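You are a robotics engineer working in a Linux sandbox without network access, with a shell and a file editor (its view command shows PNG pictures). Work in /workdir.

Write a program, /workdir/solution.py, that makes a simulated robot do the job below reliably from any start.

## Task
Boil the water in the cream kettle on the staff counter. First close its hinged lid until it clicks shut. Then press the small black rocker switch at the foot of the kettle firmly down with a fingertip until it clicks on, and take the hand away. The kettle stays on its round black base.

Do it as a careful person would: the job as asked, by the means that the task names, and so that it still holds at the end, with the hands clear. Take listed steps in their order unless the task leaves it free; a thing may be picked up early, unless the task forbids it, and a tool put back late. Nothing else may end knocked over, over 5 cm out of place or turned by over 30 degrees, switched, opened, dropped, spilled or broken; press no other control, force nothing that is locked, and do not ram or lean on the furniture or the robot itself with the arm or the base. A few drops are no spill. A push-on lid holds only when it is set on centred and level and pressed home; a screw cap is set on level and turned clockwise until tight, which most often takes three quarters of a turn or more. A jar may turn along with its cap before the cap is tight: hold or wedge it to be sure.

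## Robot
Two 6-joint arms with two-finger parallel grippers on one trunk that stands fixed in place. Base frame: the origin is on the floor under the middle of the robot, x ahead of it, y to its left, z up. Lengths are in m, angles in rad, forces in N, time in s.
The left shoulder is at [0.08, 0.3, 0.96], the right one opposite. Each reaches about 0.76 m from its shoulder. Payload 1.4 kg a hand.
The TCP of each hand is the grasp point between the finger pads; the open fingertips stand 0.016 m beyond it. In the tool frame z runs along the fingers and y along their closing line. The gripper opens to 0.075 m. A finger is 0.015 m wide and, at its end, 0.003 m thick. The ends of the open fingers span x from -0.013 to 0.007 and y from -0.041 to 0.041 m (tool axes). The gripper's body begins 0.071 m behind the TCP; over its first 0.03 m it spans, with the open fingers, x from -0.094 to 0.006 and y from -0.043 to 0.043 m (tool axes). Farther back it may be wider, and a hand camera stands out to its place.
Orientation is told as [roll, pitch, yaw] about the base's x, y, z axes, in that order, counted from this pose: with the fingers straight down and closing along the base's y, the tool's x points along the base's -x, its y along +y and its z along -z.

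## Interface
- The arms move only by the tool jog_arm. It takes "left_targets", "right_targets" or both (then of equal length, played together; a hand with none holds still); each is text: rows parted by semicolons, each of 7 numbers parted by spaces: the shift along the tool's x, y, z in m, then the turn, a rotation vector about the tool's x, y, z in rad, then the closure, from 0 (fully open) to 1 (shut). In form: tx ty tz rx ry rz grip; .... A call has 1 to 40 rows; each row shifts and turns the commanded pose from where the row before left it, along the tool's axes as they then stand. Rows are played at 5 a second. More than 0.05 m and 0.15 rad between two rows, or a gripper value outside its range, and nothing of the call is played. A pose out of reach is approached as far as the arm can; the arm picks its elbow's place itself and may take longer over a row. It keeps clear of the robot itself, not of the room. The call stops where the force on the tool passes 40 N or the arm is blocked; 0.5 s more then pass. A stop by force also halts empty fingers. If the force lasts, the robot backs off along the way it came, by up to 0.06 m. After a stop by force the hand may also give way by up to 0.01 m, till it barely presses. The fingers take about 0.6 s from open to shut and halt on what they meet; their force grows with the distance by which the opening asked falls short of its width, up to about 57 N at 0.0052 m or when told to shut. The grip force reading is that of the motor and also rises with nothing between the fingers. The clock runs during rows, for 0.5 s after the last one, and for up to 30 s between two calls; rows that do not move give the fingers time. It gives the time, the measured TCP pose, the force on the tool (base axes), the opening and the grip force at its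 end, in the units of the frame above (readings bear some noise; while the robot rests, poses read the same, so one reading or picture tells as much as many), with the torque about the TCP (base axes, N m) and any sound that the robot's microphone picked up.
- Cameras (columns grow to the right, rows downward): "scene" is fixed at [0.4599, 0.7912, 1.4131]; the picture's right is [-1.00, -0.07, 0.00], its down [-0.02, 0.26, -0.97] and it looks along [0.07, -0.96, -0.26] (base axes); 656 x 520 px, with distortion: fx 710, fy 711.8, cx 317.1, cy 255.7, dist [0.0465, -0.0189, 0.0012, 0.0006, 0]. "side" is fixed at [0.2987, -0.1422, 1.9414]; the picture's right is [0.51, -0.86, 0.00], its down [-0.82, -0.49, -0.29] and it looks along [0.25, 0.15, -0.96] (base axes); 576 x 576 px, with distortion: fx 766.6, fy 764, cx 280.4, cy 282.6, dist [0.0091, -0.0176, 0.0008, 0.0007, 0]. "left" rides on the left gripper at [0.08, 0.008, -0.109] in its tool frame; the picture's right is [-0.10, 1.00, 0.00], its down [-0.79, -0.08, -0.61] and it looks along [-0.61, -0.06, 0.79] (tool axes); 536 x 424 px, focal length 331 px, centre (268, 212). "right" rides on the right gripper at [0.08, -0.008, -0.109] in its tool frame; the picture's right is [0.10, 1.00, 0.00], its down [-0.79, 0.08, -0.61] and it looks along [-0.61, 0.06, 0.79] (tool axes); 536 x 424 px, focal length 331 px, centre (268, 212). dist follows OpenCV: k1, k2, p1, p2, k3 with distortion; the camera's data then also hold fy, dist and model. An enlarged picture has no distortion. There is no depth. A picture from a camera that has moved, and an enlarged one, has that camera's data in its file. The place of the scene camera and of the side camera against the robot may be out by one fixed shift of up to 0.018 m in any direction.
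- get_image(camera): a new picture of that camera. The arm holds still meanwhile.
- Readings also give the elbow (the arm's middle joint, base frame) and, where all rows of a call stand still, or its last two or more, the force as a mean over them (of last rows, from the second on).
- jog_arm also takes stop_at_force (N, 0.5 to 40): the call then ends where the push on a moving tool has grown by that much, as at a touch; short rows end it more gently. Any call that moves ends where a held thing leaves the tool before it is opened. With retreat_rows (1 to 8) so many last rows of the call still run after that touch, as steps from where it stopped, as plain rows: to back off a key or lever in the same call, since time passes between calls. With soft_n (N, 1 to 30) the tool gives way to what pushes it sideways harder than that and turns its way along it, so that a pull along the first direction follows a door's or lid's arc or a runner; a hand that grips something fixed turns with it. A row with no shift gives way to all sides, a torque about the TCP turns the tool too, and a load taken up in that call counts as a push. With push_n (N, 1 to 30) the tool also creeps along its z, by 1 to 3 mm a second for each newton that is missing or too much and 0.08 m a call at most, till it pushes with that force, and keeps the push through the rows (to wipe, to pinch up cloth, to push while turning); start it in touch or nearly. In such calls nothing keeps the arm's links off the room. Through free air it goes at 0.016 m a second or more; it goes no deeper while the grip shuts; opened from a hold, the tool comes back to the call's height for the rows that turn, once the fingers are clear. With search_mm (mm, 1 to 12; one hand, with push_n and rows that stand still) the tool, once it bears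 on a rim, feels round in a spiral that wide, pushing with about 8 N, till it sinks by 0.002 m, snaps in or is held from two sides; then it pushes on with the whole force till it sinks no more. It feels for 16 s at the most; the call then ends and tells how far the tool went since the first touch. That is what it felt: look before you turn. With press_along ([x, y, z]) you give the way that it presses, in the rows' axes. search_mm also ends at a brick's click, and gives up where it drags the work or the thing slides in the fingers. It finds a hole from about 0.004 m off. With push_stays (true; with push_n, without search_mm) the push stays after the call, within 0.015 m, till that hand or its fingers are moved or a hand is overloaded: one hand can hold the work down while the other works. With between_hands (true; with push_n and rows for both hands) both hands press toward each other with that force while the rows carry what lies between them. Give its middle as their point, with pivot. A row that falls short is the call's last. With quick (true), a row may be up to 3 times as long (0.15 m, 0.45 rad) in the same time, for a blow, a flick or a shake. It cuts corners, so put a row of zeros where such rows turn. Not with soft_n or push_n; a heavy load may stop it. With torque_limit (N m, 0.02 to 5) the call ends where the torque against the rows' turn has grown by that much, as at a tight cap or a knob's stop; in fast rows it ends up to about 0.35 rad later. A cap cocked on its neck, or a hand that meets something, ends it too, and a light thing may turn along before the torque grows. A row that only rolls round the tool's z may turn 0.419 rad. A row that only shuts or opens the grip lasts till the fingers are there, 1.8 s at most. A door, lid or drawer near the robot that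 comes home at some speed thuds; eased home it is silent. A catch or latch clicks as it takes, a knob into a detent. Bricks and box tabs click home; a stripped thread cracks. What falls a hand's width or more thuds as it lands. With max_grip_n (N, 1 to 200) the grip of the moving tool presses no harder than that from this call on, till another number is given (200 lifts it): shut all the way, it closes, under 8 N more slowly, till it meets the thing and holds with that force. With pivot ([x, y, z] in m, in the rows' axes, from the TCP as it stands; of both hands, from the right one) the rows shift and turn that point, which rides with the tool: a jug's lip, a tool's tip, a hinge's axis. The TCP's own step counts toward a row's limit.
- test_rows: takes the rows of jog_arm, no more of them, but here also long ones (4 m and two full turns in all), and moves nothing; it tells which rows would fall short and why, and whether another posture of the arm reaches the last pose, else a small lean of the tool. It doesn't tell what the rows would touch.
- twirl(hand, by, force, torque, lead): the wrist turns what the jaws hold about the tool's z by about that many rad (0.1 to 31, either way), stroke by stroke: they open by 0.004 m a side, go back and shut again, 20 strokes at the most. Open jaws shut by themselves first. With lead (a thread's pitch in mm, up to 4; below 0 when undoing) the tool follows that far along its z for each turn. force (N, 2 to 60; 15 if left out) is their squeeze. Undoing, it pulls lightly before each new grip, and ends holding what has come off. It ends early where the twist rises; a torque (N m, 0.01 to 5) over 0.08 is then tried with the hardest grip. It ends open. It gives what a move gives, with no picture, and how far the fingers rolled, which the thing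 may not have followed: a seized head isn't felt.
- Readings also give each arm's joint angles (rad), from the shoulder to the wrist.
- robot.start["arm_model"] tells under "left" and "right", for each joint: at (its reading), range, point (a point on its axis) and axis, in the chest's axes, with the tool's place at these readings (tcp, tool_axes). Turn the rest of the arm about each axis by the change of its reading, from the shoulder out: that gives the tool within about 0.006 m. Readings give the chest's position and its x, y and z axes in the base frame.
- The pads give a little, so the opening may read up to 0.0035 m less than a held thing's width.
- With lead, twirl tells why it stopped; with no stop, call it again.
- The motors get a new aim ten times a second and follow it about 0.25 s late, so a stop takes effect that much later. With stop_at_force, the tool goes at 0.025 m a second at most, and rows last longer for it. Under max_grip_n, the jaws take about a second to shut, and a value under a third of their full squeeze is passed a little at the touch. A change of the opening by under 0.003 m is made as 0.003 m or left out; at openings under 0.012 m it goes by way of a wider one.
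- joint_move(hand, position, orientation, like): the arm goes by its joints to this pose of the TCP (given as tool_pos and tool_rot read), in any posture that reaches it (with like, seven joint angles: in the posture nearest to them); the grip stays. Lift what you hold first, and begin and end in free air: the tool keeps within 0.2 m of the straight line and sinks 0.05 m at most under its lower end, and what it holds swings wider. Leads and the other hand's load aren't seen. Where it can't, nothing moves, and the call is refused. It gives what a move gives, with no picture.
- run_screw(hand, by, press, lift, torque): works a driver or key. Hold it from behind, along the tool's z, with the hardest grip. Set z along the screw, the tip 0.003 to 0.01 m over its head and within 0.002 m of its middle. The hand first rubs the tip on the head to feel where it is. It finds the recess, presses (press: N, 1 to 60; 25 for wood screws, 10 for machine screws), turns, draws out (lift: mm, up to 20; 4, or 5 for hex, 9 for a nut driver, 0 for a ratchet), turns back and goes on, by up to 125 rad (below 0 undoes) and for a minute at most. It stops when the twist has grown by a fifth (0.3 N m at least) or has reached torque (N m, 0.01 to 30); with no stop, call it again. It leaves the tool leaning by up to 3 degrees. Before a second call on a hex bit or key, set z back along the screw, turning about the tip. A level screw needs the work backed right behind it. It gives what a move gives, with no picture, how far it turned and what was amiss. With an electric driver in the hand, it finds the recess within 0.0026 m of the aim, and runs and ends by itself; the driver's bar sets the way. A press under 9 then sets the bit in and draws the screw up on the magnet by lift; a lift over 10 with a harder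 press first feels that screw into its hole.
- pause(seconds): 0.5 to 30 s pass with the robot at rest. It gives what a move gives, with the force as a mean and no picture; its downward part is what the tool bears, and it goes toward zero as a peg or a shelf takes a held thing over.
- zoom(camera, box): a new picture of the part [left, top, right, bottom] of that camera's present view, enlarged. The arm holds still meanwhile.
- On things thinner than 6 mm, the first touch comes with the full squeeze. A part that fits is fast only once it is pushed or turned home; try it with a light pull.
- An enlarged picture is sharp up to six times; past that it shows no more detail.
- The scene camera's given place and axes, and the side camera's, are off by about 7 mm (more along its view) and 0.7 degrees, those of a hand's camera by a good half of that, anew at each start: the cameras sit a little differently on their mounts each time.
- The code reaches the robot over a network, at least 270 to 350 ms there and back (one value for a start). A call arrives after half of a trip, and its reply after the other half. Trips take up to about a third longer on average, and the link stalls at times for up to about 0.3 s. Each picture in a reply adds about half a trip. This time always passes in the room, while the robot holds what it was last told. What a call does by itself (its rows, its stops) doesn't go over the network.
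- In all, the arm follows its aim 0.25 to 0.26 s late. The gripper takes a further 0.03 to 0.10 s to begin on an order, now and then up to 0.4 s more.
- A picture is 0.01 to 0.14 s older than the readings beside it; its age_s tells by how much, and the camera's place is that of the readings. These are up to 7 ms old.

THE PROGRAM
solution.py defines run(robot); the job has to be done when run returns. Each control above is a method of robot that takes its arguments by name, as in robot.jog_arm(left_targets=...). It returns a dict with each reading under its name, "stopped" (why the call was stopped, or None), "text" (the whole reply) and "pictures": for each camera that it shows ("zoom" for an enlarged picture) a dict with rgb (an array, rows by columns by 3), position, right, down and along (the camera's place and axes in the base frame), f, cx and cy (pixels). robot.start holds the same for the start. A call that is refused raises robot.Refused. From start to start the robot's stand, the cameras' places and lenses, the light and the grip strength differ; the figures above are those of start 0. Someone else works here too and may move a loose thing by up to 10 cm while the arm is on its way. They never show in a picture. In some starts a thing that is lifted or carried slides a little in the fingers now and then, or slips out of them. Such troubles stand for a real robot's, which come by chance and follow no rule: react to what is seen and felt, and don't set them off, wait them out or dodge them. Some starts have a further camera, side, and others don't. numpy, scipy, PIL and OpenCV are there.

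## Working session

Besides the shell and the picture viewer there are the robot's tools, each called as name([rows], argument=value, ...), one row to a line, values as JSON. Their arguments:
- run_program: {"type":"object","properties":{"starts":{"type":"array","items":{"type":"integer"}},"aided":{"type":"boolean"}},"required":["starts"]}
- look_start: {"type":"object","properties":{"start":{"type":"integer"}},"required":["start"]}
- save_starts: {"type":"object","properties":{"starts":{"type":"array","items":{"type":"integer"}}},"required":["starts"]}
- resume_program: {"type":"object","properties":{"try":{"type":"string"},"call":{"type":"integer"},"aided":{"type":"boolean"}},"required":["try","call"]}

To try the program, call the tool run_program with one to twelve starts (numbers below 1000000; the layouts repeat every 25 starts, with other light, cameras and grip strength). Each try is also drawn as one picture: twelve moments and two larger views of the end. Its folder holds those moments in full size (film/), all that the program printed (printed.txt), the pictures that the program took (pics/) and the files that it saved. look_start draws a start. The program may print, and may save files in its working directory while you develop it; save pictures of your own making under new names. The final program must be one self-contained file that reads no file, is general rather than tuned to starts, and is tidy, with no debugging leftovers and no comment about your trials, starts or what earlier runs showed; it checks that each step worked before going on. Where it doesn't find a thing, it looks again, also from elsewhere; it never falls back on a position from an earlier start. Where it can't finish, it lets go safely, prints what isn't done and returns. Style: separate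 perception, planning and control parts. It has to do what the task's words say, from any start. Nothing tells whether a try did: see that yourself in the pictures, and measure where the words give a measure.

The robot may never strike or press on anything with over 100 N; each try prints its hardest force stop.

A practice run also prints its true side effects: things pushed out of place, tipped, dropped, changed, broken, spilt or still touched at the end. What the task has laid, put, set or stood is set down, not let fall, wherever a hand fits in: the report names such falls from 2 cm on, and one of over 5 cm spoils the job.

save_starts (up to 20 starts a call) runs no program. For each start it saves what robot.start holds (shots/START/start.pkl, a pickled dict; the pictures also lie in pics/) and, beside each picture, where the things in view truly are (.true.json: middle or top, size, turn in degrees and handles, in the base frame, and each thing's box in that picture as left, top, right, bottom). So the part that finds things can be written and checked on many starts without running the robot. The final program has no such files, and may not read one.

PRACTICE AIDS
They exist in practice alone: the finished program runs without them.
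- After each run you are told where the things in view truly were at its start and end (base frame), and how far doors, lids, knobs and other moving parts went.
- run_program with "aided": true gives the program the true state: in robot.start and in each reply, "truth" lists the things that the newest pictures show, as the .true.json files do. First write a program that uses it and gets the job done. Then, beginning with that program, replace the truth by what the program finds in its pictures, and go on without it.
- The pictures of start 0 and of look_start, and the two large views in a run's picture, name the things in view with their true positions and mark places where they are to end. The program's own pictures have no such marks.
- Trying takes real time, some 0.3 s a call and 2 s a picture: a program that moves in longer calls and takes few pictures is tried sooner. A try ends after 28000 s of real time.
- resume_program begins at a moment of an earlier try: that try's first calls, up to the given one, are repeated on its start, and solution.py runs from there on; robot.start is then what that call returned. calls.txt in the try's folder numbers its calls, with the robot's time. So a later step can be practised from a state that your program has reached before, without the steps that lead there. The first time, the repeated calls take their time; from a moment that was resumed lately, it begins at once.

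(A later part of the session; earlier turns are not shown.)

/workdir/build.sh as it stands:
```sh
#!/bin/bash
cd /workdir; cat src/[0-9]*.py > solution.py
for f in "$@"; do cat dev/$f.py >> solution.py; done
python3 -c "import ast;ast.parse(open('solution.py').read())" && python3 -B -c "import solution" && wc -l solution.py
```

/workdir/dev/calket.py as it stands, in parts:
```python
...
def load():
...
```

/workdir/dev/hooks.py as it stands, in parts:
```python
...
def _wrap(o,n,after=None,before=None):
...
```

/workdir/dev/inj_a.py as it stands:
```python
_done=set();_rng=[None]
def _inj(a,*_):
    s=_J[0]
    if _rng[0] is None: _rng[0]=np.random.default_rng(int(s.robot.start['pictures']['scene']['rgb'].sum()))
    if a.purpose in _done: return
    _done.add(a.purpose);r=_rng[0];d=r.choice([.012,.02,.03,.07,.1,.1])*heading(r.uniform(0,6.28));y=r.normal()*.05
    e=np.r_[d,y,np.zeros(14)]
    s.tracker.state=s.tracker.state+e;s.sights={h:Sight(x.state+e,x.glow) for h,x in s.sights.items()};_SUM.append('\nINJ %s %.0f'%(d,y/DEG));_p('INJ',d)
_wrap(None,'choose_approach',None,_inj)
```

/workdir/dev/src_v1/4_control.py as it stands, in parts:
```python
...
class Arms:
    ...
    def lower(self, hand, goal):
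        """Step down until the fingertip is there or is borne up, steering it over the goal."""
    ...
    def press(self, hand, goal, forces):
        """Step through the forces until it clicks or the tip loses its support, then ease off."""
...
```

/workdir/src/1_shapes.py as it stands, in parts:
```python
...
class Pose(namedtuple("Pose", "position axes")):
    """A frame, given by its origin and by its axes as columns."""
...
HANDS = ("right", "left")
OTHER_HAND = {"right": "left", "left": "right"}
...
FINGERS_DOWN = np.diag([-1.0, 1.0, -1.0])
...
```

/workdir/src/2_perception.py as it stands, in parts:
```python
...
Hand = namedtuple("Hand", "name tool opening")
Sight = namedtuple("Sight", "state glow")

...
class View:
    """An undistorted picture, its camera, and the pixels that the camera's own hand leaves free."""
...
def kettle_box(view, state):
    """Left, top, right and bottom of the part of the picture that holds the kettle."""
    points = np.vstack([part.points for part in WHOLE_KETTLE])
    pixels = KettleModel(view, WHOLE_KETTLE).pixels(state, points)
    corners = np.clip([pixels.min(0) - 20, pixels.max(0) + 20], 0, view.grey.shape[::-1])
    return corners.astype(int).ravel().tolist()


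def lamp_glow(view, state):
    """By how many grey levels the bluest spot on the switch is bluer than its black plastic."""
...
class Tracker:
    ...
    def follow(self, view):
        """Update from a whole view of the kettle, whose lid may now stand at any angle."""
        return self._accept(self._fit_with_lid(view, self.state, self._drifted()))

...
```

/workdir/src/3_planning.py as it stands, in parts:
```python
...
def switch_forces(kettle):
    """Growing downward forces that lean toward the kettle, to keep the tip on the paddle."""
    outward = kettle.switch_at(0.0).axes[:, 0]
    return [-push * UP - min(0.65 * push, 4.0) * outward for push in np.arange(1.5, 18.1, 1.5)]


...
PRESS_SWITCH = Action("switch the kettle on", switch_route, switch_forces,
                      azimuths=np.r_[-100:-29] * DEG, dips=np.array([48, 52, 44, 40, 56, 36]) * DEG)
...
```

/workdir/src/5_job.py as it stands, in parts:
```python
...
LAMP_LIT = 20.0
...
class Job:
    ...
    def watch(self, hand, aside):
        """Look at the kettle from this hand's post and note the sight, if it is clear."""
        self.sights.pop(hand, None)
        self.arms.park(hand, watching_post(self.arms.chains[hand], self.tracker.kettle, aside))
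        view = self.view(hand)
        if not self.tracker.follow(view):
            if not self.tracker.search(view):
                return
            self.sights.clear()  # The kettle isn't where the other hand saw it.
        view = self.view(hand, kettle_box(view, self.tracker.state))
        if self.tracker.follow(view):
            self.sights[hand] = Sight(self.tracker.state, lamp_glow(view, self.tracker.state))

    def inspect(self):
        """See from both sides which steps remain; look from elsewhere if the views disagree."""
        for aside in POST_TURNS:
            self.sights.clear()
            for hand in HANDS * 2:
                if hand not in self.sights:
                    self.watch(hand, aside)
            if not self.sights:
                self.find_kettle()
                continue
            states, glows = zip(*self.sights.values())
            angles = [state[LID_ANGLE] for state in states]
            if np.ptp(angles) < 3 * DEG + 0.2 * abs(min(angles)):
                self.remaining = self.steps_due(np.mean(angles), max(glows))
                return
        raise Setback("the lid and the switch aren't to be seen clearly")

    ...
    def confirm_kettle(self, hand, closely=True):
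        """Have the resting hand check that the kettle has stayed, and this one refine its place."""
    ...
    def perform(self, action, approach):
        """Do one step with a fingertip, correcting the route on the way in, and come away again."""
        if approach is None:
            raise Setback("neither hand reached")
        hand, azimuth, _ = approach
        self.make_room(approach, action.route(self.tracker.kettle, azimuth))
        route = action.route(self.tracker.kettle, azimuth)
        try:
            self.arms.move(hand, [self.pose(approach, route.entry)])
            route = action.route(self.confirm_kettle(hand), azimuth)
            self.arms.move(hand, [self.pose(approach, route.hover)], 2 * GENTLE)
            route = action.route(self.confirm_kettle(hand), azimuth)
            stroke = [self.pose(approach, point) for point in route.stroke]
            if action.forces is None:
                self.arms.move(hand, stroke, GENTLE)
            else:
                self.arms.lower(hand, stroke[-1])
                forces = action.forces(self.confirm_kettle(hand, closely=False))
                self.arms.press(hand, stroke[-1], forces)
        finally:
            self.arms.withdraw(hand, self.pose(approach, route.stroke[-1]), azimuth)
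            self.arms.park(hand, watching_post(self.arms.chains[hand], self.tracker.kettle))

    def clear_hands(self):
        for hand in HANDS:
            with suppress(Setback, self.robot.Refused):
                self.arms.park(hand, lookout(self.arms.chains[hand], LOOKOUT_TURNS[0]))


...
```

```bash
cd /workdir && cp solution.py dev/final_v2.txt && rm -rf dev/src_v2 && cp -r src dev/src_v2 && cat dev/hooks.py; ls runs/021_start57/pics | head -80; for d in runs/021_*; do echo -n "$d: "; awk '{printf "%s", ($4=="jog_arm"?"j":($4=="zoom"?"z":"g"))}' $d/calls.txt; echo; done
```

```text
# ---- development hooks ----
import pickle as _pk, traceback as _tb
np.set_printoptions(precision=3,suppress=True,linewidth=200)
_LOG=[];_TXT=[];_J=[None];_T={};_SUM=[]
def _p(*a): _TXT.append(' '.join(str(x) for x in a))
def _truth(r):
    t=r.get('truth') or []
    if isinstance(t,dict): t=t['things']
    return {x['name']:x for x in t}
class _Rob:
    def __init__(s,r): s.r=r;s.start=dict(r.start);s.Refused=r.Refused;_LOG.append(('start',{},r.start))
    def __getattr__(s,n):
        def f(**k):
            r=getattr(s.r,n)(**k);_LOG.append((n,k,r));_T.update(_truth(r));return r
        return f
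def _wrap(o,n,after=None,before=None):
    g=getattr(o,n) if o is not None else globals()[n]
    def f(*a,**k):
        if before: before(*a,**k)
        try: r=g(*a,**k)
        except Setback as e:
            _p('   !!',n,e);raise
        if after: after(r,*a,**k)
        return r
    if o is None: globals()[n]=f
    else: setattr(o,n,f)
def _tip(h):
    j=_J[0];return j.tracker.kettle.body.local(j.arms.hand(h).tool.carry(j.tracker.fingertip(h)))
def _tipf(h):
    t=_tip(h)
    if t[2]<.13: return 'sw'+str((1e3*(t@rotation(SWITCH_AZIMUTH*UP))).round(1))
    return str((1e3*t).round(1))
def _acc(r,s,fit,*a,**k): s.last=fit
def _fit(name):
    def f(r,s,v,*a,**k):
        x=s.last.state;b=x[BENDS[v.hand.name]] if v.hand else np.zeros(6)
        _LOG.append(('fit',{'name':name,'ok':bool(r),'state':x,'mounts':{h:m.state for h,m in _J[0].mounts.items()}},{}))
        _p('  ',name,v.hand and v.hand.name,'f%d'%v.focal[0],bool(r),'%d/%d s%.1f'%(s.last.hits,s.last.count,s.last.surprise),x[:3],np.degrees(x[3:6]).round(1),(b[:3]*1e3).round(),np.degrees(b[3:]).round(1),'glow %.0f'%lamp_glow(v,x),'tip',v.hand and _tipf(v.hand.name),'true',_T.get('kettle lid',{}).get('now'),_T.get('kettle switch',{}).get('now'))
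        if not r: _SUM.append('FAIL-'+name)
    return f
_wrap(Tracker,'_accept',_acc)
_A=[0];_wrap(None,'align',lambda r,*a,**k:_A.__setitem__(0,r))
def _hs(r,v,seen):
    d=(_A[0].state-seen);_p('   stayed',v.hand.name,bool(r),'%d/%d'%_A[0][3:],'%.1f'%(1e3*np.linalg.norm([d[0],d[1],.088*d[3]])),(d[:3]*1e3).round(1),round(d[3]/DEG,1))
    _LOG.append(('fit',{'name':'has_stayed','ok':bool(r),'state':_A[0].state,'mounts':{h:m.state for h,m in _J[0].mounts.items()}},{}))
    if not r: _SUM.append('MOVED')
_wrap(None,'has_stayed',_hs)
def _iw(r,t,ps):
    d=np.linalg.norm(np.vstack([p.carry(np.linspace(FINGERTIP,WRIST,5)) for p in ps])-t.position,axis=1).min();_SUM.append(('ROOM' if r else 'gap')+'%.0f'%(1e3*d))
_wrap(None,'in_the_way',_iw)
for _n in('refine','follow','search'): _wrap(Tracker,_n,_fit(_n))
_wrap(Arms,'move',lambda r,s,h,*a,**k:_p('     move',h,s.reading['t'],_tipf(h),s.reading[h+'_force'],s.reading.get('heard') or ''))
def _ch(r,a,*_):
    _p(a.route.__name__,r and (r.hand,round(r.azimuth/DEG),round(r.dip/DEG)));_SUM.append('| %s %s'%(a.route.__name__[:-6],r and r.hand[0]+str(round(r.dip/DEG))))
_wrap(None,'choose_approach',_ch)
_F=[0,0]
def _pp(r,s,a,t,f): _F[0]=-f[2];_p('    F',f.round(1))
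_wrap(Kinematics,'pressing_pose',_pp)
def _pb(s,h,*a): _F[1]=s.clicks;_SUM.append(_tipf(h))
_wrap(Arms,'press',lambda r,s,h,*a:_SUM.append('%.1fN c%d %s'%(_F[0],s.clicks-_F[1],_tipf(h))),_pb)
_wrap(Job,'__init__',None,lambda s,r:_J.__setitem__(0,s))
_run=run
def run(robot):
    try: _run(_Rob(robot))
    except Exception: print(_tb.format_exc())
    print(' '.join(_SUM),'t',_J[0].arms.reading['t'])
    open('trace.txt','w').write('\n'.join(_TXT)+'\n');_pk.dump(_LOG,open('log.pkl','wb'))
000_left.json
000_left.png
000_right.json
000_right.png
000_scene.json
000_scene.png
000_side.json
000_side.png
004_right.json
004_right.png
006_right.json
006_right.png
007_zoom.json
007_zoom.png
009_left.json
009_left.png
011_zoom.json
011_zoom.png
013_left.json
013_left.png
014_right.json
014_right.png
017_left.json
017_left.png
018_right.json
018_right.png
026_right.json
026_right.png
027_zoom.json
027_zoom.png
029_left.json
029_left.png
030_zoom.json
030_zoom.png
033_right.json
033_right.png
034_left.json
034_left.png
036_right.json
036_right.png
037_left.json
037_left.png
042_right.json
042_right.png
057_right.json
057_right.png
058_zoom.json
058_zoom.png
060_left.json
060_left.png
061_zoom.json
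061_zoom.png
064_left.json
064_left.png
065_right.json
065_right.png
067_left.json
067_left.png
068_right.json
068_right.png
074_left.json
074_left.png
097_right.json
097_right.png
098_zoom.json
098_zoom.png
101_left.json
101_left.png
102_zoom.json
102_zoom.png
runs/021_start51: jjgjgzjgzjggjggjjjjjgzjgzjggjggjjjgjjjjjjjjjgzjgzjggjggjjjjgjjjjjjjjjjgzjgz
runs/021_start52: jjgjgzjgzjggjggjjjjjgzjgzjggjggjjjgjjjjjjjjjjjgzjgzjggjggjjjgjjjjjjjjjjgzjgz
runs/021_start53: jjgjgzjgzjggjggjjjjjgzjgzjggjggjjjgjjjjjjjjjgzjgzjggjggjjjgjjjjjjjjjgzjgz
runs/021_start54: jjgjgzjgzjggjggjjjjjgzjgzjggjggjjjjgjjjjjjjjjjjgzjgzjggjggjjjgjjjjjjjjjjgzjgz
runs/021_start55: jjgjgzjgzjggjggjjjjjgzjgzjggjggjjgjjjjjjjjjjgzjgzjggjggjjjjgjjjjjjjjjgzjgz
runs/021_start56: jjgjgzjgzjggjggjjjjjgzjgzjggjggjjjgjjjjjjjjjjgzjgzjggjggjjjgjjjjjjjjjjjgzjgz
runs/021_start57: jjgjgzjgzjggjggjjjjjgzjgzjggjggjjjgjjjjjjjjjjgzjgzjggjggjjjjgjjjjjjjjjjjjjjjjjgzjgz
runs/021_start58: jjgjgzjgzjggjggjjjjjgzjgzjggjggjjjjgjjjjjjjjjgzjgzjggjggjjjgjjjjjjjjgzjgz
runs/021_start59: jjgjgzjgzjggjggjjjjjgzjgzjggjggjjjgjjjjjjjjjjjgzjgzjggjggjjjjgjjjjjjjjjjgzjgz
runs/021_start60: jjgjgzjgzjggjggjjjjjgzjgzjggjggjjjjgjjjjjjjjjjgzjgzjggjggjjjjgjjjjjjjjjjgzjgz
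runs/021_start61: jjgjgzjgzjggjggjjjjjgzjgzjggjggjgjjjjjjjjjgzjgzjggjggjjjjgjjjjjjjjjjjjjgzjgz
runs/021_start70: jjgjgzjgzjggjggjjjjjgzjgzjggjggjjjjgjjjjjjjjgzjgzjggjggjjjjjgjjjjjjjgzjgz
```

```bash
cd /workdir && ./build.sh hooks
```

```text
1023 solution.py
```

View /workdir/runs/021_start57/pics/074_left.png

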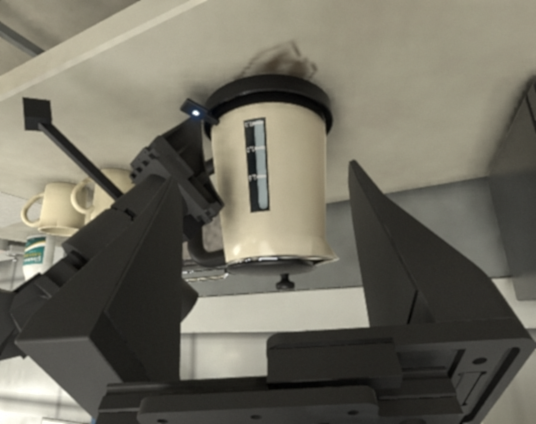

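run_program(starts=[57], aided=true)

```text
start 57: the program ran to its end; ended at 99 s after 74 calls; force stops 0; side effects: none; picture: runs/022_start57/film.png
truly, at the start (base frame, m): kettle lid middle [0.691, -0.003, 1.132], turned to 81.8 degrees (shut 0.0, open 82.0); kettle switch middle [0.593, -0.005, 0.898], turned to -0.0 degrees (shut 0.0, open 14.0); mug middle [0.72, -0.3, 0.907], turned -155.0 degrees; mug middle [0.72, -0.45, 0.907], turned -129.0 degrees; microwave timer dial middle [0.74, 0.427, 0.957], turned to 0.0 degrees (shut 0.0, open 300.0); kettle base middle [0.69, 0.05, 0.871], turned -90.0 degrees; microwave power dial middle [0.74, 0.427, 1.054], turned to 180.0 degrees (shut 0.0, open 180.0); kettle middle [0.69, 0.019, 0.974], turned -90.0 degrees
truly, at the end (base frame, m): kettle lid middle [0.691, 0.047, 1.075], turned to -0.0 degrees (shut 0.0, open 82.0); kettle switch middle [0.595, -0.005, 0.889], turned to 14.0 degrees (shut 0.0, open 14.0); kettle middle [0.69, 0.019, 0.974], turned -90.0 degrees; kettle base middle [0.69, 0.05, 0.871], turned -90.0 degrees; mug middle [0.72, -0.3, 0.907], turned -155.0 degrees; microwave power dial middle [0.74, 0.427, 1.054], turned to 180.0 degrees (shut 0.0, open 180.0); microwave timer dial middle [0.74, 0.427, 0.957], turned to 0.0 degrees (shut 0.0, open 300.0)
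truly, parts that move: kettle lid turns from 0 (shut) to 82 (open) degrees: 81.8 at the start, -0 to 81.8 on the way, -0 at the end; kettle switch turns from 0 (shut) to 14 (open) degrees: -0 at the start, -0 to 14 on the way, 14 at the end; microwave timer dial turns from 0 (shut) to 300 (open) degrees: 0 at the start, 0 to 0 on the way, 0 at the end; microwave power dial turns from 0 (shut) to 180 (open) degrees: 180 at the start, 180 to 180 on the way, 180 at the end
Done: the lid is latched, the kettle is switched on and the hands are clear.
| swing r10 gap216 | latch l20 gap241 [ 24.4  19.9 227.4] 10.0N c1 [ 25.8  21.4 223.9] | switch r48 gap231 sw[107.2   0.3  42.2] 4.5N c1 sw[111.9   0.6  33.5] t 97.3
```

```bash
cd /workdir && grep -A30 switch_route runs/022_start57/trace.txt | cut -c1-170; cat > solution.py <<'E'
def run(robot):
    print('start', robot.start.get('heard'), robot.start['right_tool_pos'], robot.start['right_force'])
    r = robot.get_image(camera='left')
    print('image', list(r), r['text'][:300])
    r = robot.pause(seconds=0.5)
    print('pause', r.get('heard'))
E
```

```text
switch_route ('right', 29, 48)
     move right 73.1 sw[194.2  -2.7 124.3] [-7.8, -3.2, -2.6] 
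   stayed left True 220/235 0.6 [-0.2 -0.1 -0. ] -0.3
   refine right f331 True 285/315 s0.2 [0.689 0.051 0.865] [90.2  0.1 -0.2] [-2.  2. -2.] [0.8 0.9 0.8] glow 3 tip sw[194.5  -1.6 124.3] true -0.0 0.0
     move right 76.7 sw[111.7  -1.1  60.7] [-12.8, -6.7, -3.4] 
   stayed left True 195/236 0.2 [ 0.1  0.1 -0.1] 0.0
   refine right f331 True 301/337 s0.4 [0.689 0.05  0.865] [90.2  0.1 -1.3] [-1.  2. -2.] [1.  1.  0.7] glow 4 tip sw[112.1  -1.3  60.2] true -0.0 0.0
     move right 78.9 sw[112.4  -0.6  54.1] [-10.7, -6.4, -2.5] 
     move right 79.9 sw[110.1  -0.4  51.1] [-4.5, -3.1, -0.6] 
     move right 80.9 sw[107.6  -0.7  48.4] [0.2, 0.5, 1.7] 
     move right 82.0 sw[107.2   0.3  42.2] [10.2, 6.7, 3.4] 
   stayed left True 193/237 0.2 [ 0.1  0.2 -0.1] 0.0
    F [ 0.8  0.5 -1.5]
     move right 83.9 sw[107.2   0.1  41.3] [-3.1, -0.7, 1.9] 
    F [ 1.7  1.  -3. ]
     move right 85.4 sw[107.5  -0.1  40.5] [-9.5, -5.7, 1.7] 
    F [ 2.5  1.5 -4.5]
     move right 86.8 sw[110.   -0.3  31.6] [-3.1, -2.2, 4.6] click
     move right 88.2 sw[111.9   0.6  33.5] [-8.2, -3.6, -1.0] 
     move right 90.1 sw[122.1   0.9  54. ] [2.3, 2.6, -3.0] 
     move right 91.9 sw[221.6  -1.5  68.1] [6.2, 3.1, 1.3] 
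     move right 94.1 [-138.4  245.1  206.2] [-2.0, -1.8, -4.2] 
     move right 95.1 [-138.3  245.2  206.2] [-1.0, -1.3, -2.7] 
   follow right f331 True 236/300 s0.6 [0.689 0.05  0.865] [89.9 -0.9 -1.2] [-1.  2. -2.] [1.1 0.8 1.2] glow 25 tip [-139.4  243.9  206.4] true -0.0 14.0
   follow right f550 True 364/452 s0.3 [0.689 0.05  0.865] [90.  -0.  -1.1] [-1.  2. -2.] [1.1 0.8 1.3] glow 42 tip [-138.8  244.4  206.5] true -0.0 14.0
     move left 97.3 [109.1 260.  204.5] [3.1, -1.1, 1.4] 
   follow left f331 True 233/296 s0.2 [0.689 0.05  0.865] [89.9  1.7 -0.9] [ 0.  2. -2.] [-0.3  1.4 -1.7] glow 21 tip [108.3 260.3 204.7] true -0.0 14.0
   follow left f546 True 404/458 s1.2 [0.689 0.05  0.865] [90.1  0.3 13.6] [-0.  2. -2.] [-0.3  1.5 -1.6] glow 39 tip [109.1 259.6 204.8] true -0.0 14.0
```

resume_program(try="021_start57", call=60)

```text
start 57: the program ran to its end; ended at 84 s after 2 calls; force stops 0; side effects: none; picture: runs/023_start57/film.png
truly, at the start (base frame, m): kettle lid middle [0.691, -0.003, 1.132], turned to 81.8 degrees (shut 0.0, open 82.0); kettle switch middle [0.593, -0.005, 0.898], turned to -0.0 degrees (shut 0.0, open 14.0); mug middle [0.72, -0.3, 0.907], turned -155.0 degrees; mug middle [0.72, -0.45, 0.907], turned -129.0 degrees; microwave timer dial middle [0.74, 0.427, 0.957], turned to 0.0 degrees (shut 0.0, open 300.0); kettle base middle [0.69, 0.05, 0.871], turned -90.0 degrees; microwave power dial middle [0.74, 0.427, 1.054], turned to 180.0 degrees (shut 0.0, open 180.0); kettle middle [0.69, 0.019, 0.974], turned -90.0 degrees
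truly, at the end (base frame, m): kettle lid middle [0.691, 0.047, 1.075], turned to -0.0 degrees (shut 0.0, open 82.0); kettle switch middle [0.594, -0.005, 0.889], turned to 14.0 degrees (shut 0.0, open 14.0); kettle middle [0.69, 0.019, 0.974], turned -90.0 degrees; kettle base middle [0.69, 0.05, 0.871], turned -90.0 degrees; mug middle [0.72, -0.3, 0.907], turned -155.0 degrees; microwave power dial middle [0.74, 0.427, 1.054], turned to 180.0 degrees (shut 0.0, open 180.0); microwave timer dial middle [0.74, 0.427, 0.957], turned to 0.0 degrees (shut 0.0, open 300.0)
truly, parts that move: kettle lid turns from 0 (shut) to 82 (open) degrees: 81.8 at the start, -0 to 81.8 on the way, -0 at the end; kettle switch turns from 0 (shut) to 14 (open) degrees: -0 at the start, -0 to 14 on the way, 14 at the end; microwave timer dial turns from 0 (shut) to 300 (open) degrees: 0 at the start, 0 to 0 on the way, 0 at the end; microwave power dial turns from 0 (shut) to 180 (open) degrees: 180 at the start, 180 to 180 on the way, 180 at the end
start None [0.592, -0.005, 0.9179] [8.7, 6.3, 4.0]
image ['stopped', 'text', 'taken', 'pictures'] taken
pause None
```

```bash
cd /workdir && cat > solution.py <<'E'
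def sw(r):
    t = r.get('truth') or []
    if isinstance(t, dict): t = t['things']
    return [(x['name'], x.get('now')) for x in t if 'switch' in x['name']]
def run(robot):
    print('start', list(robot.start), robot.start['text'][:200], '...', robot.start['text'][-300:], sw(robot.start))
    r = robot.get_image(camera='left')
    print('image', sw(r))
    r = robot.jog_arm(right_targets='0 0 0 0 0 0 1')
    print('jog', r.get('heard'), sw(r))
E
```

```text
(no output)
```

resume_program(try="021_start57", call=60, aided=true)

```text
start 57: the program ran to its end; ended at 84 s after 2 calls; force stops 0; side effects: none; picture: runs/024_start57/film.png
truly, at the start (base frame, m): kettle lid middle [0.691, -0.003, 1.132], turned to 81.8 degrees (shut 0.0, open 82.0); kettle switch middle [0.593, -0.005, 0.898], turned to -0.0 degrees (shut 0.0, open 14.0); mug middle [0.72, -0.3, 0.907], turned -155.0 degrees; mug middle [0.72, -0.45, 0.907], turned -129.0 degrees; microwave timer dial middle [0.74, 0.427, 0.957], turned to 0.0 degrees (shut 0.0, open 300.0); kettle base middle [0.69, 0.05, 0.871], turned -90.0 degrees; microwave power dial middle [0.74, 0.427, 1.054], turned to 180.0 degrees (shut 0.0, open 180.0); kettle middle [0.69, 0.019, 0.974], turned -90.0 degrees
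truly, at the end (base frame, m): kettle lid middle [0.691, 0.047, 1.075], turned to -0.0 degrees (shut 0.0, open 82.0); kettle switch middle [0.594, -0.005, 0.889], turned to 14.0 degrees (shut 0.0, open 14.0); kettle middle [0.69, 0.019, 0.974], turned -90.0 degrees; kettle base middle [0.69, 0.05, 0.871], turned -90.0 degrees; mug middle [0.72, -0.3, 0.907], turned -155.0 degrees; microwave power dial middle [0.74, 0.427, 1.054], turned to 180.0 degrees (shut 0.0, open 180.0); microwave timer dial middle [0.74, 0.427, 0.957], turned to 0.0 degrees (shut 0.0, open 300.0)
truly, parts that move: kettle lid turns from 0 (shut) to 82 (open) degrees: 81.8 at the start, -0 to 81.8 on the way, -0 at the end; kettle switch turns from 0 (shut) to 14 (open) degrees: -0 at the start, -0 to 14 on the way, 14 at the end; microwave timer dial turns from 0 (shut) to 300 (open) degrees: 0 at the start, 0 to 0 on the way, 0 at the end; microwave power dial turns from 0 (shut) to 180 (open) degrees: 180 at the start, 180 to 180 on the way, 180 at the end
start ['stopped', 'text', 't', 'left_tool_pos', 'left_tool_rot', 'left_force', 'left_torque', 'left_grip_width', 'left_finger_force', 'left_joint angles', 'left_elbow', 'right_tool_pos', 'right_tool_rot', 'right_force', 'right_torque', 'right_grip_width', 'right_finger_force', 'right_joint angles', 'right_elbow', "right joints allow a turn about the tool's z of", 'chest position', 'chest axes', 'truth', 'pictures', 'arm_model'] t: 82.0
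left_tool_pos: [0.4276, 0.1571, 1.0864]
left_tool_rot: [-0.005, -0.658, -0.377]
left_force: [1.4, 0.2, 0.9]
left_torque: [0.0, -0.03, -0.01]
left_grip_width: 0.0751
left_finger_force: 0.1
left ... 0.0
right_finger_force: 36.5
right_joint angles: [0.504, 0.892, 0.0, 0.925, 0.579, 1.567, 0.003]
right_elbow: [0.257, -0.1911, 1.126]
right joints allow a turn about the tool's z of: [2.094, -2.094]
chest position: [0.0, 0.0001, 0.9599]
chest axes: [[1.0, 0.0, 0.0], [0.0, 1.0, 0.0], [0.0, 0.0, 1.0]] [('kettle switch', 6.7)]
image [('kettle switch', 14.0)]
jog None [('kettle switch', 14.0)]
```

resume_program(try="021_start57", call=39, aided=true)

```text
start 57: the program ran to its end; ended at 58 s after 2 calls; force stops 0; side effects: kettle lid is still touched; picture: runs/025_start57/film.png
truly, at the start (base frame, m): kettle lid middle [0.691, -0.003, 1.132], turned to 81.8 degrees (shut 0.0, open 82.0); kettle switch middle [0.593, -0.005, 0.898], turned to -0.0 degrees (shut 0.0, open 14.0); mug middle [0.72, -0.3, 0.907], turned -155.0 degrees; mug middle [0.72, -0.45, 0.907], turned -129.0 degrees; microwave timer dial middle [0.74, 0.427, 0.957], turned to 0.0 degrees (shut 0.0, open 300.0); kettle base middle [0.69, 0.05, 0.871], turned -90.0 degrees; microwave power dial middle [0.74, 0.427, 1.054], turned to 180.0 degrees (shut 0.0, open 180.0); kettle middle [0.69, 0.019, 0.974], turned -90.0 degrees
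truly, at the end (base frame, m): kettle lid middle [0.691, 0.047, 1.077], turned to 2.0 degrees (shut 0.0, open 82.0); kettle switch middle [0.593, -0.005, 0.898], turned to 0.0 degrees (shut 0.0, open 14.0); kettle middle [0.69, 0.019, 0.974], turned -90.0 degrees; kettle base middle [0.69, 0.05, 0.871], turned -90.0 degrees; microwave power dial middle [0.74, 0.427, 1.054], turned to 180.0 degrees (shut 0.0, open 180.0); microwave timer dial middle [0.74, 0.427, 0.957], turned to 0.0 degrees (shut 0.0, open 300.0); mug middle [0.72, -0.3, 0.907], turned -155.0 degrees
truly, parts that move: kettle lid turns from 0 (shut) to 82 (open) degrees: 81.8 at the start, 2 to 81.8 on the way, 2 at the end; kettle switch turns from 0 (shut) to 14 (open) degrees: -0 at the start, -0 to -0 on the way, 0 at the end; microwave timer dial turns from 0 (shut) to 300 (open) degrees: 0 at the start, 0 to 0 on the way, 0 at the end; microwave power dial turns from 0 (shut) to 180 (open) degrees: 180 at the start, 180 to 180 on the way, 180 at the end
start ['stopped', 'text', 't', 'left_tool_pos', 'left_tool_rot', 'left_force', 'left_torque', 'left_grip_width', 'left_finger_force', 'left_joint angles', 'left_elbow', 'right_tool_pos', 'right_tool_rot', 'right_force', 'right_torque', 'right_grip_width', 'right_finger_force', 'right_joint angles', 'right_elbow', "left joints allow a turn about the tool's z of", 'chest position', 'chest axes', 'truth', 'pictures', 'arm_model'] t: 56.2
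left_tool_pos: [0.652, 0.0724, 1.1008]
left_tool_rot: [-0.031, -1.187, -0.368]
left_force: [-8.0, 2.5, 4.6]
left_torque: [-0.02, -0.09, 0.02]
left_grip_width: 0.0
left_finger_force: 42.8
left_ ... ght_finger_force: 0.2
right_joint angles: [0.508, 0.25, 0.0, 1.192, 1.026, 1.567, 0.0]
right_elbow: [0.135, -0.2581, 1.216]
left joints allow a turn about the tool's z of: [2.094, -2.094]
chest position: [-0.0002, 0.0001, 0.9599]
chest axes: [[1.0, 0.0, 0.0002], [0.0, 1.0, 0.0], [-0.0002, 0.0, 1.0]] [('kettle switch', 0.0)]
image [('kettle switch', 0.0)]
jog None [('kettle switch', 0.0)]
```

resume_program(try="021_start57", call=40, aided=true)

```text
start 57: the program ran to its end; ended at 61 s after 2 calls; force stops 0; side effects: kettle lid is still touched; picture: runs/026_start57/film.png
truly, at the start (base frame, m): kettle lid middle [0.691, -0.003, 1.132], turned to 81.8 degrees (shut 0.0, open 82.0); kettle switch middle [0.593, -0.005, 0.898], turned to -0.0 degrees (shut 0.0, open 14.0); mug middle [0.72, -0.3, 0.907], turned -155.0 degrees; mug middle [0.72, -0.45, 0.907], turned -129.0 degrees; microwave timer dial middle [0.74, 0.427, 0.957], turned to 0.0 degrees (shut 0.0, open 300.0); kettle base middle [0.69, 0.05, 0.871], turned -90.0 degrees; microwave power dial middle [0.74, 0.427, 1.054], turned to 180.0 degrees (shut 0.0, open 180.0); kettle middle [0.69, 0.019, 0.974], turned -90.0 degrees
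truly, at the end (base frame, m): kettle lid middle [0.691, 0.047, 1.075], turned to -0.0 degrees (shut 0.0, open 82.0); kettle switch middle [0.593, -0.005, 0.898], turned to 0.0 degrees (shut 0.0, open 14.0); kettle middle [0.69, 0.019, 0.974], turned -90.0 degrees; kettle base middle [0.69, 0.05, 0.871], turned -90.0 degrees; microwave power dial middle [0.74, 0.427, 1.054], turned to 180.0 degrees (shut 0.0, open 180.0); microwave timer dial middle [0.74, 0.427, 0.957], turned to 0.0 degrees (shut 0.0, open 300.0); mug middle [0.72, -0.3, 0.907], turned -155.0 degrees
truly, parts that move: kettle lid turns from 0 (shut) to 82 (open) degrees: 81.8 at the start, -0 to 81.8 on the way, -0 at the end; kettle switch turns from 0 (shut) to 14 (open) degrees: -0 at the start, -0 to -0 on the way, 0 at the end; microwave timer dial turns from 0 (shut) to 300 (open) degrees: 0 at the start, 0 to 0 on the way, 0 at the end; microwave power dial turns from 0 (shut) to 180 (open) degrees: 180 at the start, 180 to 180 on the way, 180 at the end
start ['stopped', 'text', 't', 'left_tool_pos', 'left_tool_rot', 'left_force', 'left_torque', 'left_grip_width', 'left_finger_force', 'left_joint angles', 'left_elbow', 'right_tool_pos', 'right_tool_rot', 'right_force', 'right_torque', 'right_grip_width', 'right_finger_force', 'right_joint angles', 'right_elbow', "left joints allow a turn about the tool's z of", 'chest position', 'chest axes', 'heard', 'truth', 'pictures', 'arm_model'] t: 58.6
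left_tool_pos: [0.6534, 0.0775, 1.0973]
left_tool_rot: [-0.028, -1.177, -0.37]
left_force: [1.0, -0.2, 11.0]
left_torque: [0.0, -0.02, -0.01]
left_grip_width: 0.0
left_finger_force: 42.8
left_ ... rce: 0.2
right_joint angles: [0.508, 0.25, 0.0, 1.192, 1.026, 1.567, 0.0]
right_elbow: [0.135, -0.2581, 1.216]
left joints allow a turn about the tool's z of: [2.094, -2.094]
chest position: [-0.0002, 0.0001, 0.9599]
chest axes: [[1.0, 0.0, 0.0002], [0.0, 1.0, 0.0], [-0.0002, 0.0, 1.0]]
heard: click [('kettle switch', 0.0)]
image [('kettle switch', 0.0)]
jog None [('kettle switch', 0.0)]
```

```bash
cd /workdir && grep -ho "sw\[[^]]*\] [0-9.]*N c[0-9] sw\[[^]]*\]" runs/0{09,1,2}*/printed.txt | sed 's/  */ /g' | sort -t']' -k2 -n | head -80
```

```text
sw[109.1 0.5 40. ] 1.5N c1 sw[109.5 -1.4 34.7]
sw[108.8 0.5 41.7] 3.0N c1 sw[109.3 0.3 32.9]
sw[107.2 0.3 42.2] 4.5N c1 sw[111.9 0.6 33.5]
sw[109.1 0. 41. ] 4.5N c1 sw[110.3 0.1 31.7]
sw[109.8 0.5 42.7] 4.5N c1 sw[110.6 0.4 32.1]
sw[110. -0.5 41. ] 4.5N c1 sw[112.2 -1.2 31.5]
sw[110.5 0.1 40.3] 4.5N c1 sw[110.1 -0.6 33.7]
sw[111. 0.2 40.2] 4.5N c1 sw[111.9 0.6 30.6]
sw[111.6 0.1 41. ] 4.5N c1 sw[111.6 -0.3 36.7]
sw[108.5 -0.2 41.6] 6.0N c1 sw[109.1 0.2 32.7]
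sw[109. 0.4 40.8] 6.0N c1 sw[112.7 -0. 30.8]
sw[109.1 -0.6 41.3] 6.0N c1 sw[110.2 -0.5 31. ]
sw[109.3 -0.3 40.8] 6.0N c1 sw[110.9 -0.7 31. ]
sw[109.4 0.6 42.6] 6.0N c1 sw[110.4 0.6 32.9]
sw[109.5 0.6 41. ] 6.0N c1 sw[112.8 0.3 33.7]
sw[109.6 0.2 41.1] 6.0N c1 sw[109.3 -0.7 32.2]
sw[109.6 0.7 42.7] 6.0N c1 sw[109.9 0.2 31.1]
sw[110.2 0.1 41.8] 6.0N c1 sw[108.4 0.1 32.9]
sw[110.5 0.3 40.8] 6.0N c1 sw[110.9 0.1 31.3]
sw[110.6 0.4 42.2] 6.0N c1 sw[110.1 0.3 33.1]
sw[110.9 0.1 43. ] 6.0N c1 sw[110.7 0.1 32.3]
sw[111.1 -0.3 41.6] 6.0N c1 sw[112.7 -0.8 31.5]
sw[111.2 -0.2 42.2] 6.0N c1 sw[111.7 -0.5 33.9]
sw[111.2 0.3 41.8] 6.0N c1 sw[111.1 0. 32.6]
sw[111.8 0.1 42.5] 6.0N c1 sw[110.9 -0.2 32.5]
sw[107.6 -0. 41.9] 7.5N c1 sw[109.6 0.1 32.4]
sw[108.5 0.6 42.2] 7.5N c1 sw[111.4 0.1 32.6]
sw[108.5 1.3 41.1] 7.5N c1 sw[109.3 1. 31.9]
sw[109.5 -0.2 41.6] 7.5N c1 sw[109.9 -1.3 31. ]
sw[109.6 -0.2 41.1] 7.5N c1 sw[111.6 -0.7 31.5]
sw[110. 0.1 40.7] 7.5N c1 sw[109.7 -0.2 31.2]
sw[110. 0.1 42.6] 7.5N c1 sw[110.8 -0.4 31.5]
sw[110. 1.4 41.5] 7.5N c1 sw[110. -2.1 34.8]
sw[110.1 0.1 41.5] 7.5N c1 sw[111.1 -0.3 32.3]
sw[110.3 0.3 42.8] 7.5N c1 sw[109.9 0.7 32.7]
sw[110.5 -0.1 42.4] 7.5N c1 sw[111.8 0.6 33.4]
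sw[110.5 0.2 41.8] 7.5N c1 sw[110.7 -0.1 33. ]
sw[110.6 -0.1 41.7] 7.5N c1 sw[112.3 0. 35.3]
sw[110.8 -0.3 41. ] 7.5N c1 sw[111.6 -0.6 30.9]
sw[111.4 0.5 42.6] 7.5N c1 sw[113. -0. 32.6]
sw[111.6 -0.4 40.9] 7.5N c1 sw[111.9 0.6 30.2]
sw[111.7 -0.5 41.8] 7.5N c1 sw[112.2 -0.9 31.8]
sw[105.6 -2.2 41.7] 9.0N c1 sw[109.2 -1.2 41.7]
sw[109.5 -0.1 40.9] 9.0N c1 sw[112.5 -0.1 31.2]
sw[109.6 1.4 41.6] 9.0N c1 sw[111.4 0.7 33.9]
sw[110.7 0.1 42.3] 9.0N c1 sw[111.5 -0.7 33. ]
sw[111.4 -0.1 41.5] 9.0N c1 sw[112.2 -0.2 31.8]
sw[109.4 -0.1 41.6] 10.5N c1 sw[94.7 1.5 34.5]
sw[110.1 0.9 42.6] 10.5N c1 sw[110.8 -0. 33.2]
sw[111.2 -0.8 41.8] 10.5N c1 sw[97.5 -2.8 34.3]
```

```bash
cd /workdir && ./build.sh && cat > dev/glowtest.py <<'E'
import sys,glob,pickle,json,numpy as np
sys.path.insert(0,'/workdir');sys.dont_write_bytecode=True
from solution import *
from PIL import Image
def hand(r,n):
    turn=Rotation.from_euler("xyz",r[f"{n}_tool_rot"]).as_matrix()
    return Hand(n,Pose(np.array(r[f"{n}_tool_pos"]),turn@FINGERS_DOWN),r[f"{n}_grip_width"])
off=[];on=[]
for f in sorted(glob.glob('/workdir/runs/0[12]*/log.pkl')):
    try: L=pickle.load(open(f,'rb'))
    except Exception as e: print(f,e);continue
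    rd=None;pic=None;last=None;lit=[]
    for n,k,r in L:
        if 'left_tool_pos' in r: rd=r
        if n=='get_image': pic=(k['camera'],r['pictures'][k['camera']])
        if n=='zoom': pic=None
        if n=='fit' and pic and pic[0] in HANDS and len(k['state'])==18:
            v=View(pic[1],hand(rd,pic[0]),k['mounts'][pic[0]])
            if k['name']=='has_stayed': last=(pic[0],lamp_glow(v,k['state']),v,k,rd);lit=[]
            elif k['name']=='follow' and k['ok']: lit.append(lamp_glow(v,k['state']))
    if last:
        off.append(last[1]);on+=lit[-2:]
        if '022_start57' in f:
            p=json.load(open('/workdir/runs/021_start57/pics/074_left.json'));print(p.keys())
            v=last[2];v.rgb=np.array(Image.open('/workdir/runs/021_start57/pics/074_left.png').convert('RGB'));print('57 lit',lamp_glow(v,last[3]['state']))
print(len(off),np.sort(off).round());print(len(on),np.sort(on).round())
E
python3 dev/glowtest.py
```

```text
954 solution.py
dict_keys(['position', 'right', 'down', 'along', 'f', 'cx', 'cy', 'age_s'])
57 lit 25.31452
42 [1. 1. 1. 1. 1. 1. 1. 1. 1. 1. 1. 2. 2. 2. 2. 2. 2. 2. 2. 2. 2. 2. 2. 2.
 2. 2. 2. 2. 2. 2. 2. 2. 3. 3. 3. 3. 3. 3. 3. 4. 5. 5.]
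84 [ 2.  2.  3.  3.  3.  5.  9. 14. 16. 17. 17. 17. 17. 18. 19. 19. 20. 20.
 20. 20. 20. 21. 22. 22. 22. 22. 22. 22. 22. 22. 23. 23. 23. 24. 24. 24.
 24. 24. 25. 25. 25. 25. 25. 25. 25. 26. 26. 26. 26. 26. 26. 27. 27. 27.
 27. 27. 27. 28. 28. 28. 28. 29. 29. 29. 29. 29. 29. 30. 30. 30. 30. 31.
 32. 32. 32. 32. 32. 32. 33. 33. 33. 34. 35. 42.]
```

```bash
cd /workdir && python3 - <<'E'
def sub(p,a,b):
    s=open(p).read();assert s.count(a)==1,(a,s.count(a));open(p,'w').write(s.replace(a,b))
sub('src/2_perception.py','Sight = namedtuple("Sight", "state glow")','Sight = namedtuple("Sight", "state glow zoom_box")')
J='src/5_job.py'
sub(J,'''        view = self.view(hand, kettle_box(view, self.tracker.state))
        if self.tracker.follow(view):
            self.sights[hand] = Sight(self.tracker.state, lamp_glow(view, self.tracker.state))
''','''        zoom_box = kettle_box(view, self.tracker.state)
        view = self.view(hand, zoom_box)
        if self.tracker.follow(view):
            state = self.tracker.state
            self.sights[hand] = Sight(state, lamp_glow(view, state), zoom_box)

    def sees_lamp_lit(self, hand):
        """Whether a hand that has rested since its last sight now sees the switch's lamp lit."""
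        if hand not in self.sights:
            return False
        state, _, zoom_box = self.sights[hand]
        return lamp_glow(self.view(hand, zoom_box), state) > LAMP_LIT
''')
sub(J,'states, glows = zip(*self.sights.values())','states, glows, _ = zip(*self.sights.values())')
sub(J,'''                self.arms.lower(hand, stroke[-1])
                forces = action.forces(self.confirm_kettle(hand, closely=False))
                self.arms.press(hand, stroke[-1], forces)
''','''                self.press_home(action, hand, stroke[-1])
''')
sub(J,'''    def clear_hands(self):
''','''    def press_home(self, action, hand, goal):
        """Set the fingertip down and press, unless the touch alone has done the step."""
        clicks = self.arms.clicks
        self.arms.lower(hand, goal)
        kettle = self.confirm_kettle(hand, closely=False)
        switched_on = action is PRESS_SWITCH and self.sees_lamp_lit(OTHER_HAND[hand])
        if self.arms.clicks == clicks and not switched_on:
            self.arms.press(hand, goal, action.forces(kettle))

    def clear_hands(self):
''')
sub('dev/inj_a.py','Sight(x.state+e,x.glow)','x._replace(state=x.state+e)')
sub('dev/hooks.py',"_wrap(Job,'__init__'","_G=[0];_wrap(None,'lamp_glow',lambda r,*a:_G.__setitem__(0,r))\n_wrap(Job,'sees_lamp_lit',lambda r,*a:_SUM.append('lamp%.0f'%_G[0]))\n_wrap(Job,'__init__'")
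E
cat > dev/inj_d.py <<'E'
def _trip(r,s,h,goal):
    if _J[0].remaining[0] is PRESS_SWITCH:
        c=s.clicks;s.press(h,goal,switch_forces(_J[0].tracker.kettle));s.clicks=c;_SUM.append('TRIPPED-UNHEARD')
_wrap(Arms,'lower',_trip)
E
./build.sh hooks inj_d; awk 'length>100' src/*.py
```

```text
1045 solution.py
```

run_program(starts=[57,3,17], aided=true)

```text
start 57: the program ran to its end; ended at 99 s after 75 calls; force stops 0; side effects: none; picture: runs/027_start57/film.png
truly, at the start (base frame, m): kettle lid middle [0.691, -0.003, 1.132], turned to 81.8 degrees (shut 0.0, open 82.0); kettle switch middle [0.593, -0.005, 0.898], turned to -0.0 degrees (shut 0.0, open 14.0); mug middle [0.72, -0.3, 0.907], turned -155.0 degrees; mug middle [0.72, -0.45, 0.907], turned -129.0 degrees; microwave timer dial middle [0.74, 0.427, 0.957], turned to 0.0 degrees (shut 0.0, open 300.0); kettle base middle [0.69, 0.05, 0.871], turned -90.0 degrees; microwave power dial middle [0.74, 0.427, 1.054], turned to 180.0 degrees (shut 0.0, open 180.0); kettle middle [0.69, 0.019, 0.974], turned -90.0 degrees
truly, at the end (base frame, m): kettle lid middle [0.691, 0.047, 1.075], turned to -0.0 degrees (shut 0.0, open 82.0); kettle switch middle [0.595, -0.005, 0.889], turned to 14.0 degrees (shut 0.0, open 14.0); kettle middle [0.69, 0.019, 0.974], turned -90.0 degrees; kettle base middle [0.69, 0.05, 0.871], turned -90.0 degrees; mug middle [0.72, -0.3, 0.907], turned -155.0 degrees; microwave power dial middle [0.74, 0.427, 1.054], turned to 180.0 degrees (shut 0.0, open 180.0); microwave timer dial middle [0.74, 0.427, 0.957], turned to 0.0 degrees (shut 0.0, open 300.0)
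truly, parts that move: kettle lid turns from 0 (shut) to 82 (open) degrees: 81.8 at the start, -0 to 81.8 on the way, -0 at the end; kettle switch turns from 0 (shut) to 14 (open) degrees: -0 at the start, -0 to 14 on the way, 14 at the end; microwave timer dial turns from 0 (shut) to 300 (open) degrees: 0 at the start, 0 to 0 on the way, 0 at the end; microwave power dial turns from 0 (shut) to 180 (open) degrees: 180 at the start, 180 to 180 on the way, 180 at the end
Done: the lid is latched, the kettle is switched on and the hands are clear.
| swing r10 gap215 | latch l20 gap241 [ 24.6  20.6 228.6] 10.0N c1 [ 24.8  21.6 224. ] | switch r48 gap228 sw[109.5  -0.2  41.4] 6.0N c1 sw[108.4  -0.5  33.1] TRIPPED-UNHEARD lamp33 t 97.8

start 3: the program ran to its end; ended at 97 s after 74 calls; force stops 0; side effects: none; picture: runs/027_start3/film.png
truly, at the start (base frame, m): kettle lid middle [0.691, -0.103, 1.132], turned to 81.8 degrees (shut 0.0, open 82.0); kettle switch middle [0.593, -0.105, 0.898], turned to -0.0 degrees (shut 0.0, open 14.0); mug middle [0.72, -0.4, 0.907], turned -155.0 degrees; microwave timer dial middle [0.74, 0.326, 0.957], turned to 0.0 degrees (shut 0.0, open 300.0); kettle middle [0.69, -0.081, 0.974], turned -90.0 degrees; kettle base middle [0.69, -0.05, 0.871], turned -90.0 degrees; microwave power dial middle [0.74, 0.326, 1.054], turned to 180.0 degrees (shut 0.0, open 180.0); mug middle [0.72, -0.55, 0.907], turned -129.0 degrees; spoon drawer middle [0.718, 0.5, 0.718], slid to 0.0 (shut 0.0, open 0.36)
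truly, at the end (base frame, m): kettle lid middle [0.691, -0.053, 1.075], turned to -0.0 degrees (shut 0.0, open 82.0); kettle switch middle [0.594, -0.105, 0.889], turned to 14.0 degrees (shut 0.0, open 14.0); kettle middle [0.69, -0.081, 0.974], turned -90.0 degrees; kettle base middle [0.69, -0.05, 0.871], turned -90.0 degrees; microwave power dial middle [0.74, 0.326, 1.054], turned to 180.0 degrees (shut 0.0, open 180.0); microwave timer dial middle [0.74, 0.326, 0.957], turned to 0.0 degrees (shut 0.0, open 300.0); mug middle [0.72, -0.4, 0.907], turned -155.0 degrees
truly, parts that move: kettle lid turns from 0 (shut) to 82 (open) degrees: 81.8 at the start, -0 to 81.8 on the way, -0 at the end; kettle switch turns from 0 (shut) to 14 (open) degrees: -0 at the start, -0 to 14 on the way, 14 at the end; microwave timer dial turns from 0 (shut) to 300 (open) degrees: 0 at the start, 0 to 0 on the way, 0 at the end; microwave power dial turns from 0 (shut) to 180 (open) degrees: 180 at the start, 180 to 180 on the way, 180 at the end; spoon drawer slides from 0 (shut) to 360 (open) mm: 0 at the start, 0 to 0 on the way, 0 at the end
Done: the lid is latched, the kettle is switched on and the hands are clear.
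| swing r15 gap214 | latch r15 gap192 [ 25.1  20.6 226.1] 12.0N c1 [ 25.4  19.6 222.6] | switch r48 gap240 sw[110.4   0.8  41.5] 3.0N c1 sw[112.6   1.3  33.7] TRIPPED-UNHEARD lamp54 t 95.5

start 17: the program ran to its end; ended at 99 s after 74 calls; force stops 1, the hardest at 40 N; side effects: none; picture: runs/027_start17/film.png
truly, at the start (base frame, m): kettle lid middle [0.691, -0.053, 1.132], turned to 81.8 degrees (shut 0.0, open 82.0); kettle switch middle [0.593, -0.055, 0.898], turned to -0.0 degrees (shut 0.0, open 14.0); mug middle [0.72, -0.35, 0.907], turned -155.0 degrees; microwave timer dial middle [0.74, 0.377, 0.957], turned to 0.0 degrees (shut 0.0, open 300.0); mug middle [0.72, -0.5, 0.907], turned -129.0 degrees; microwave power dial middle [0.74, 0.377, 1.054], turned to 180.0 degrees (shut 0.0, open 180.0); kettle middle [0.69, -0.031, 0.974], turned -90.0 degrees; kettle base middle [0.69, 0.0, 0.871], turned -90.0 degrees; spoon drawer middle [0.718, 0.55, 0.718], slid to 0.0 (shut 0.0, open 0.36)
truly, at the end (base frame, m): kettle lid middle [0.691, -0.003, 1.075], turned to -0.0 degrees (shut 0.0, open 82.0); kettle switch middle [0.595, -0.055, 0.889], turned to 14.0 degrees (shut 0.0, open 14.0); kettle middle [0.69, -0.031, 0.974], turned -90.0 degrees; kettle base middle [0.69, 0.0, 0.871], turned -90.0 degrees; microwave power dial middle [0.74, 0.377, 1.054], turned to 180.0 degrees (shut 0.0, open 180.0); mug middle [0.72, -0.35, 0.907], turned -155.0 degrees; microwave timer dial middle [0.74, 0.377, 0.957], turned to 0.0 degrees (shut 0.0, open 300.0)
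truly, parts that move: kettle lid turns from 0 (shut) to 82 (open) degrees: 81.8 at the start, -0 to 81.8 on the way, -0 at the end; kettle switch turns from 0 (shut) to 14 (open) degrees: -0 at the start, -0 to 14 on the way, 14 at the end; microwave timer dial turns from 0 (shut) to 300 (open) degrees: 0 at the start, 0 to 0 on the way, 0 at the end; microwave power dial turns from 0 (shut) to 180 (open) degrees: 180 at the start, 180 to 180 on the way, 180 at the end; spoon drawer slides from 0 (shut) to 360 (open) mm: 0 at the start, 0 to 0 on the way, 0 at the end
While trying to switch the kettle on, the right arm stopped: stopped in row 3 (right hand): the force on the tool passed its limit at 40 N (the readings are from after the stop); the commanded pose is now the measured one; looking again.
Done: the lid is latched, the kettle is switched on and the hands are clear.
| swing r15 gap208 | latch l15 gap236 [ 25.2  21.2 226.5] 8.0N c1 [ 28.7  19.3 224.2] | switch r48 gap235 sw[108.3  -0.2  41.5] t 98.1
```

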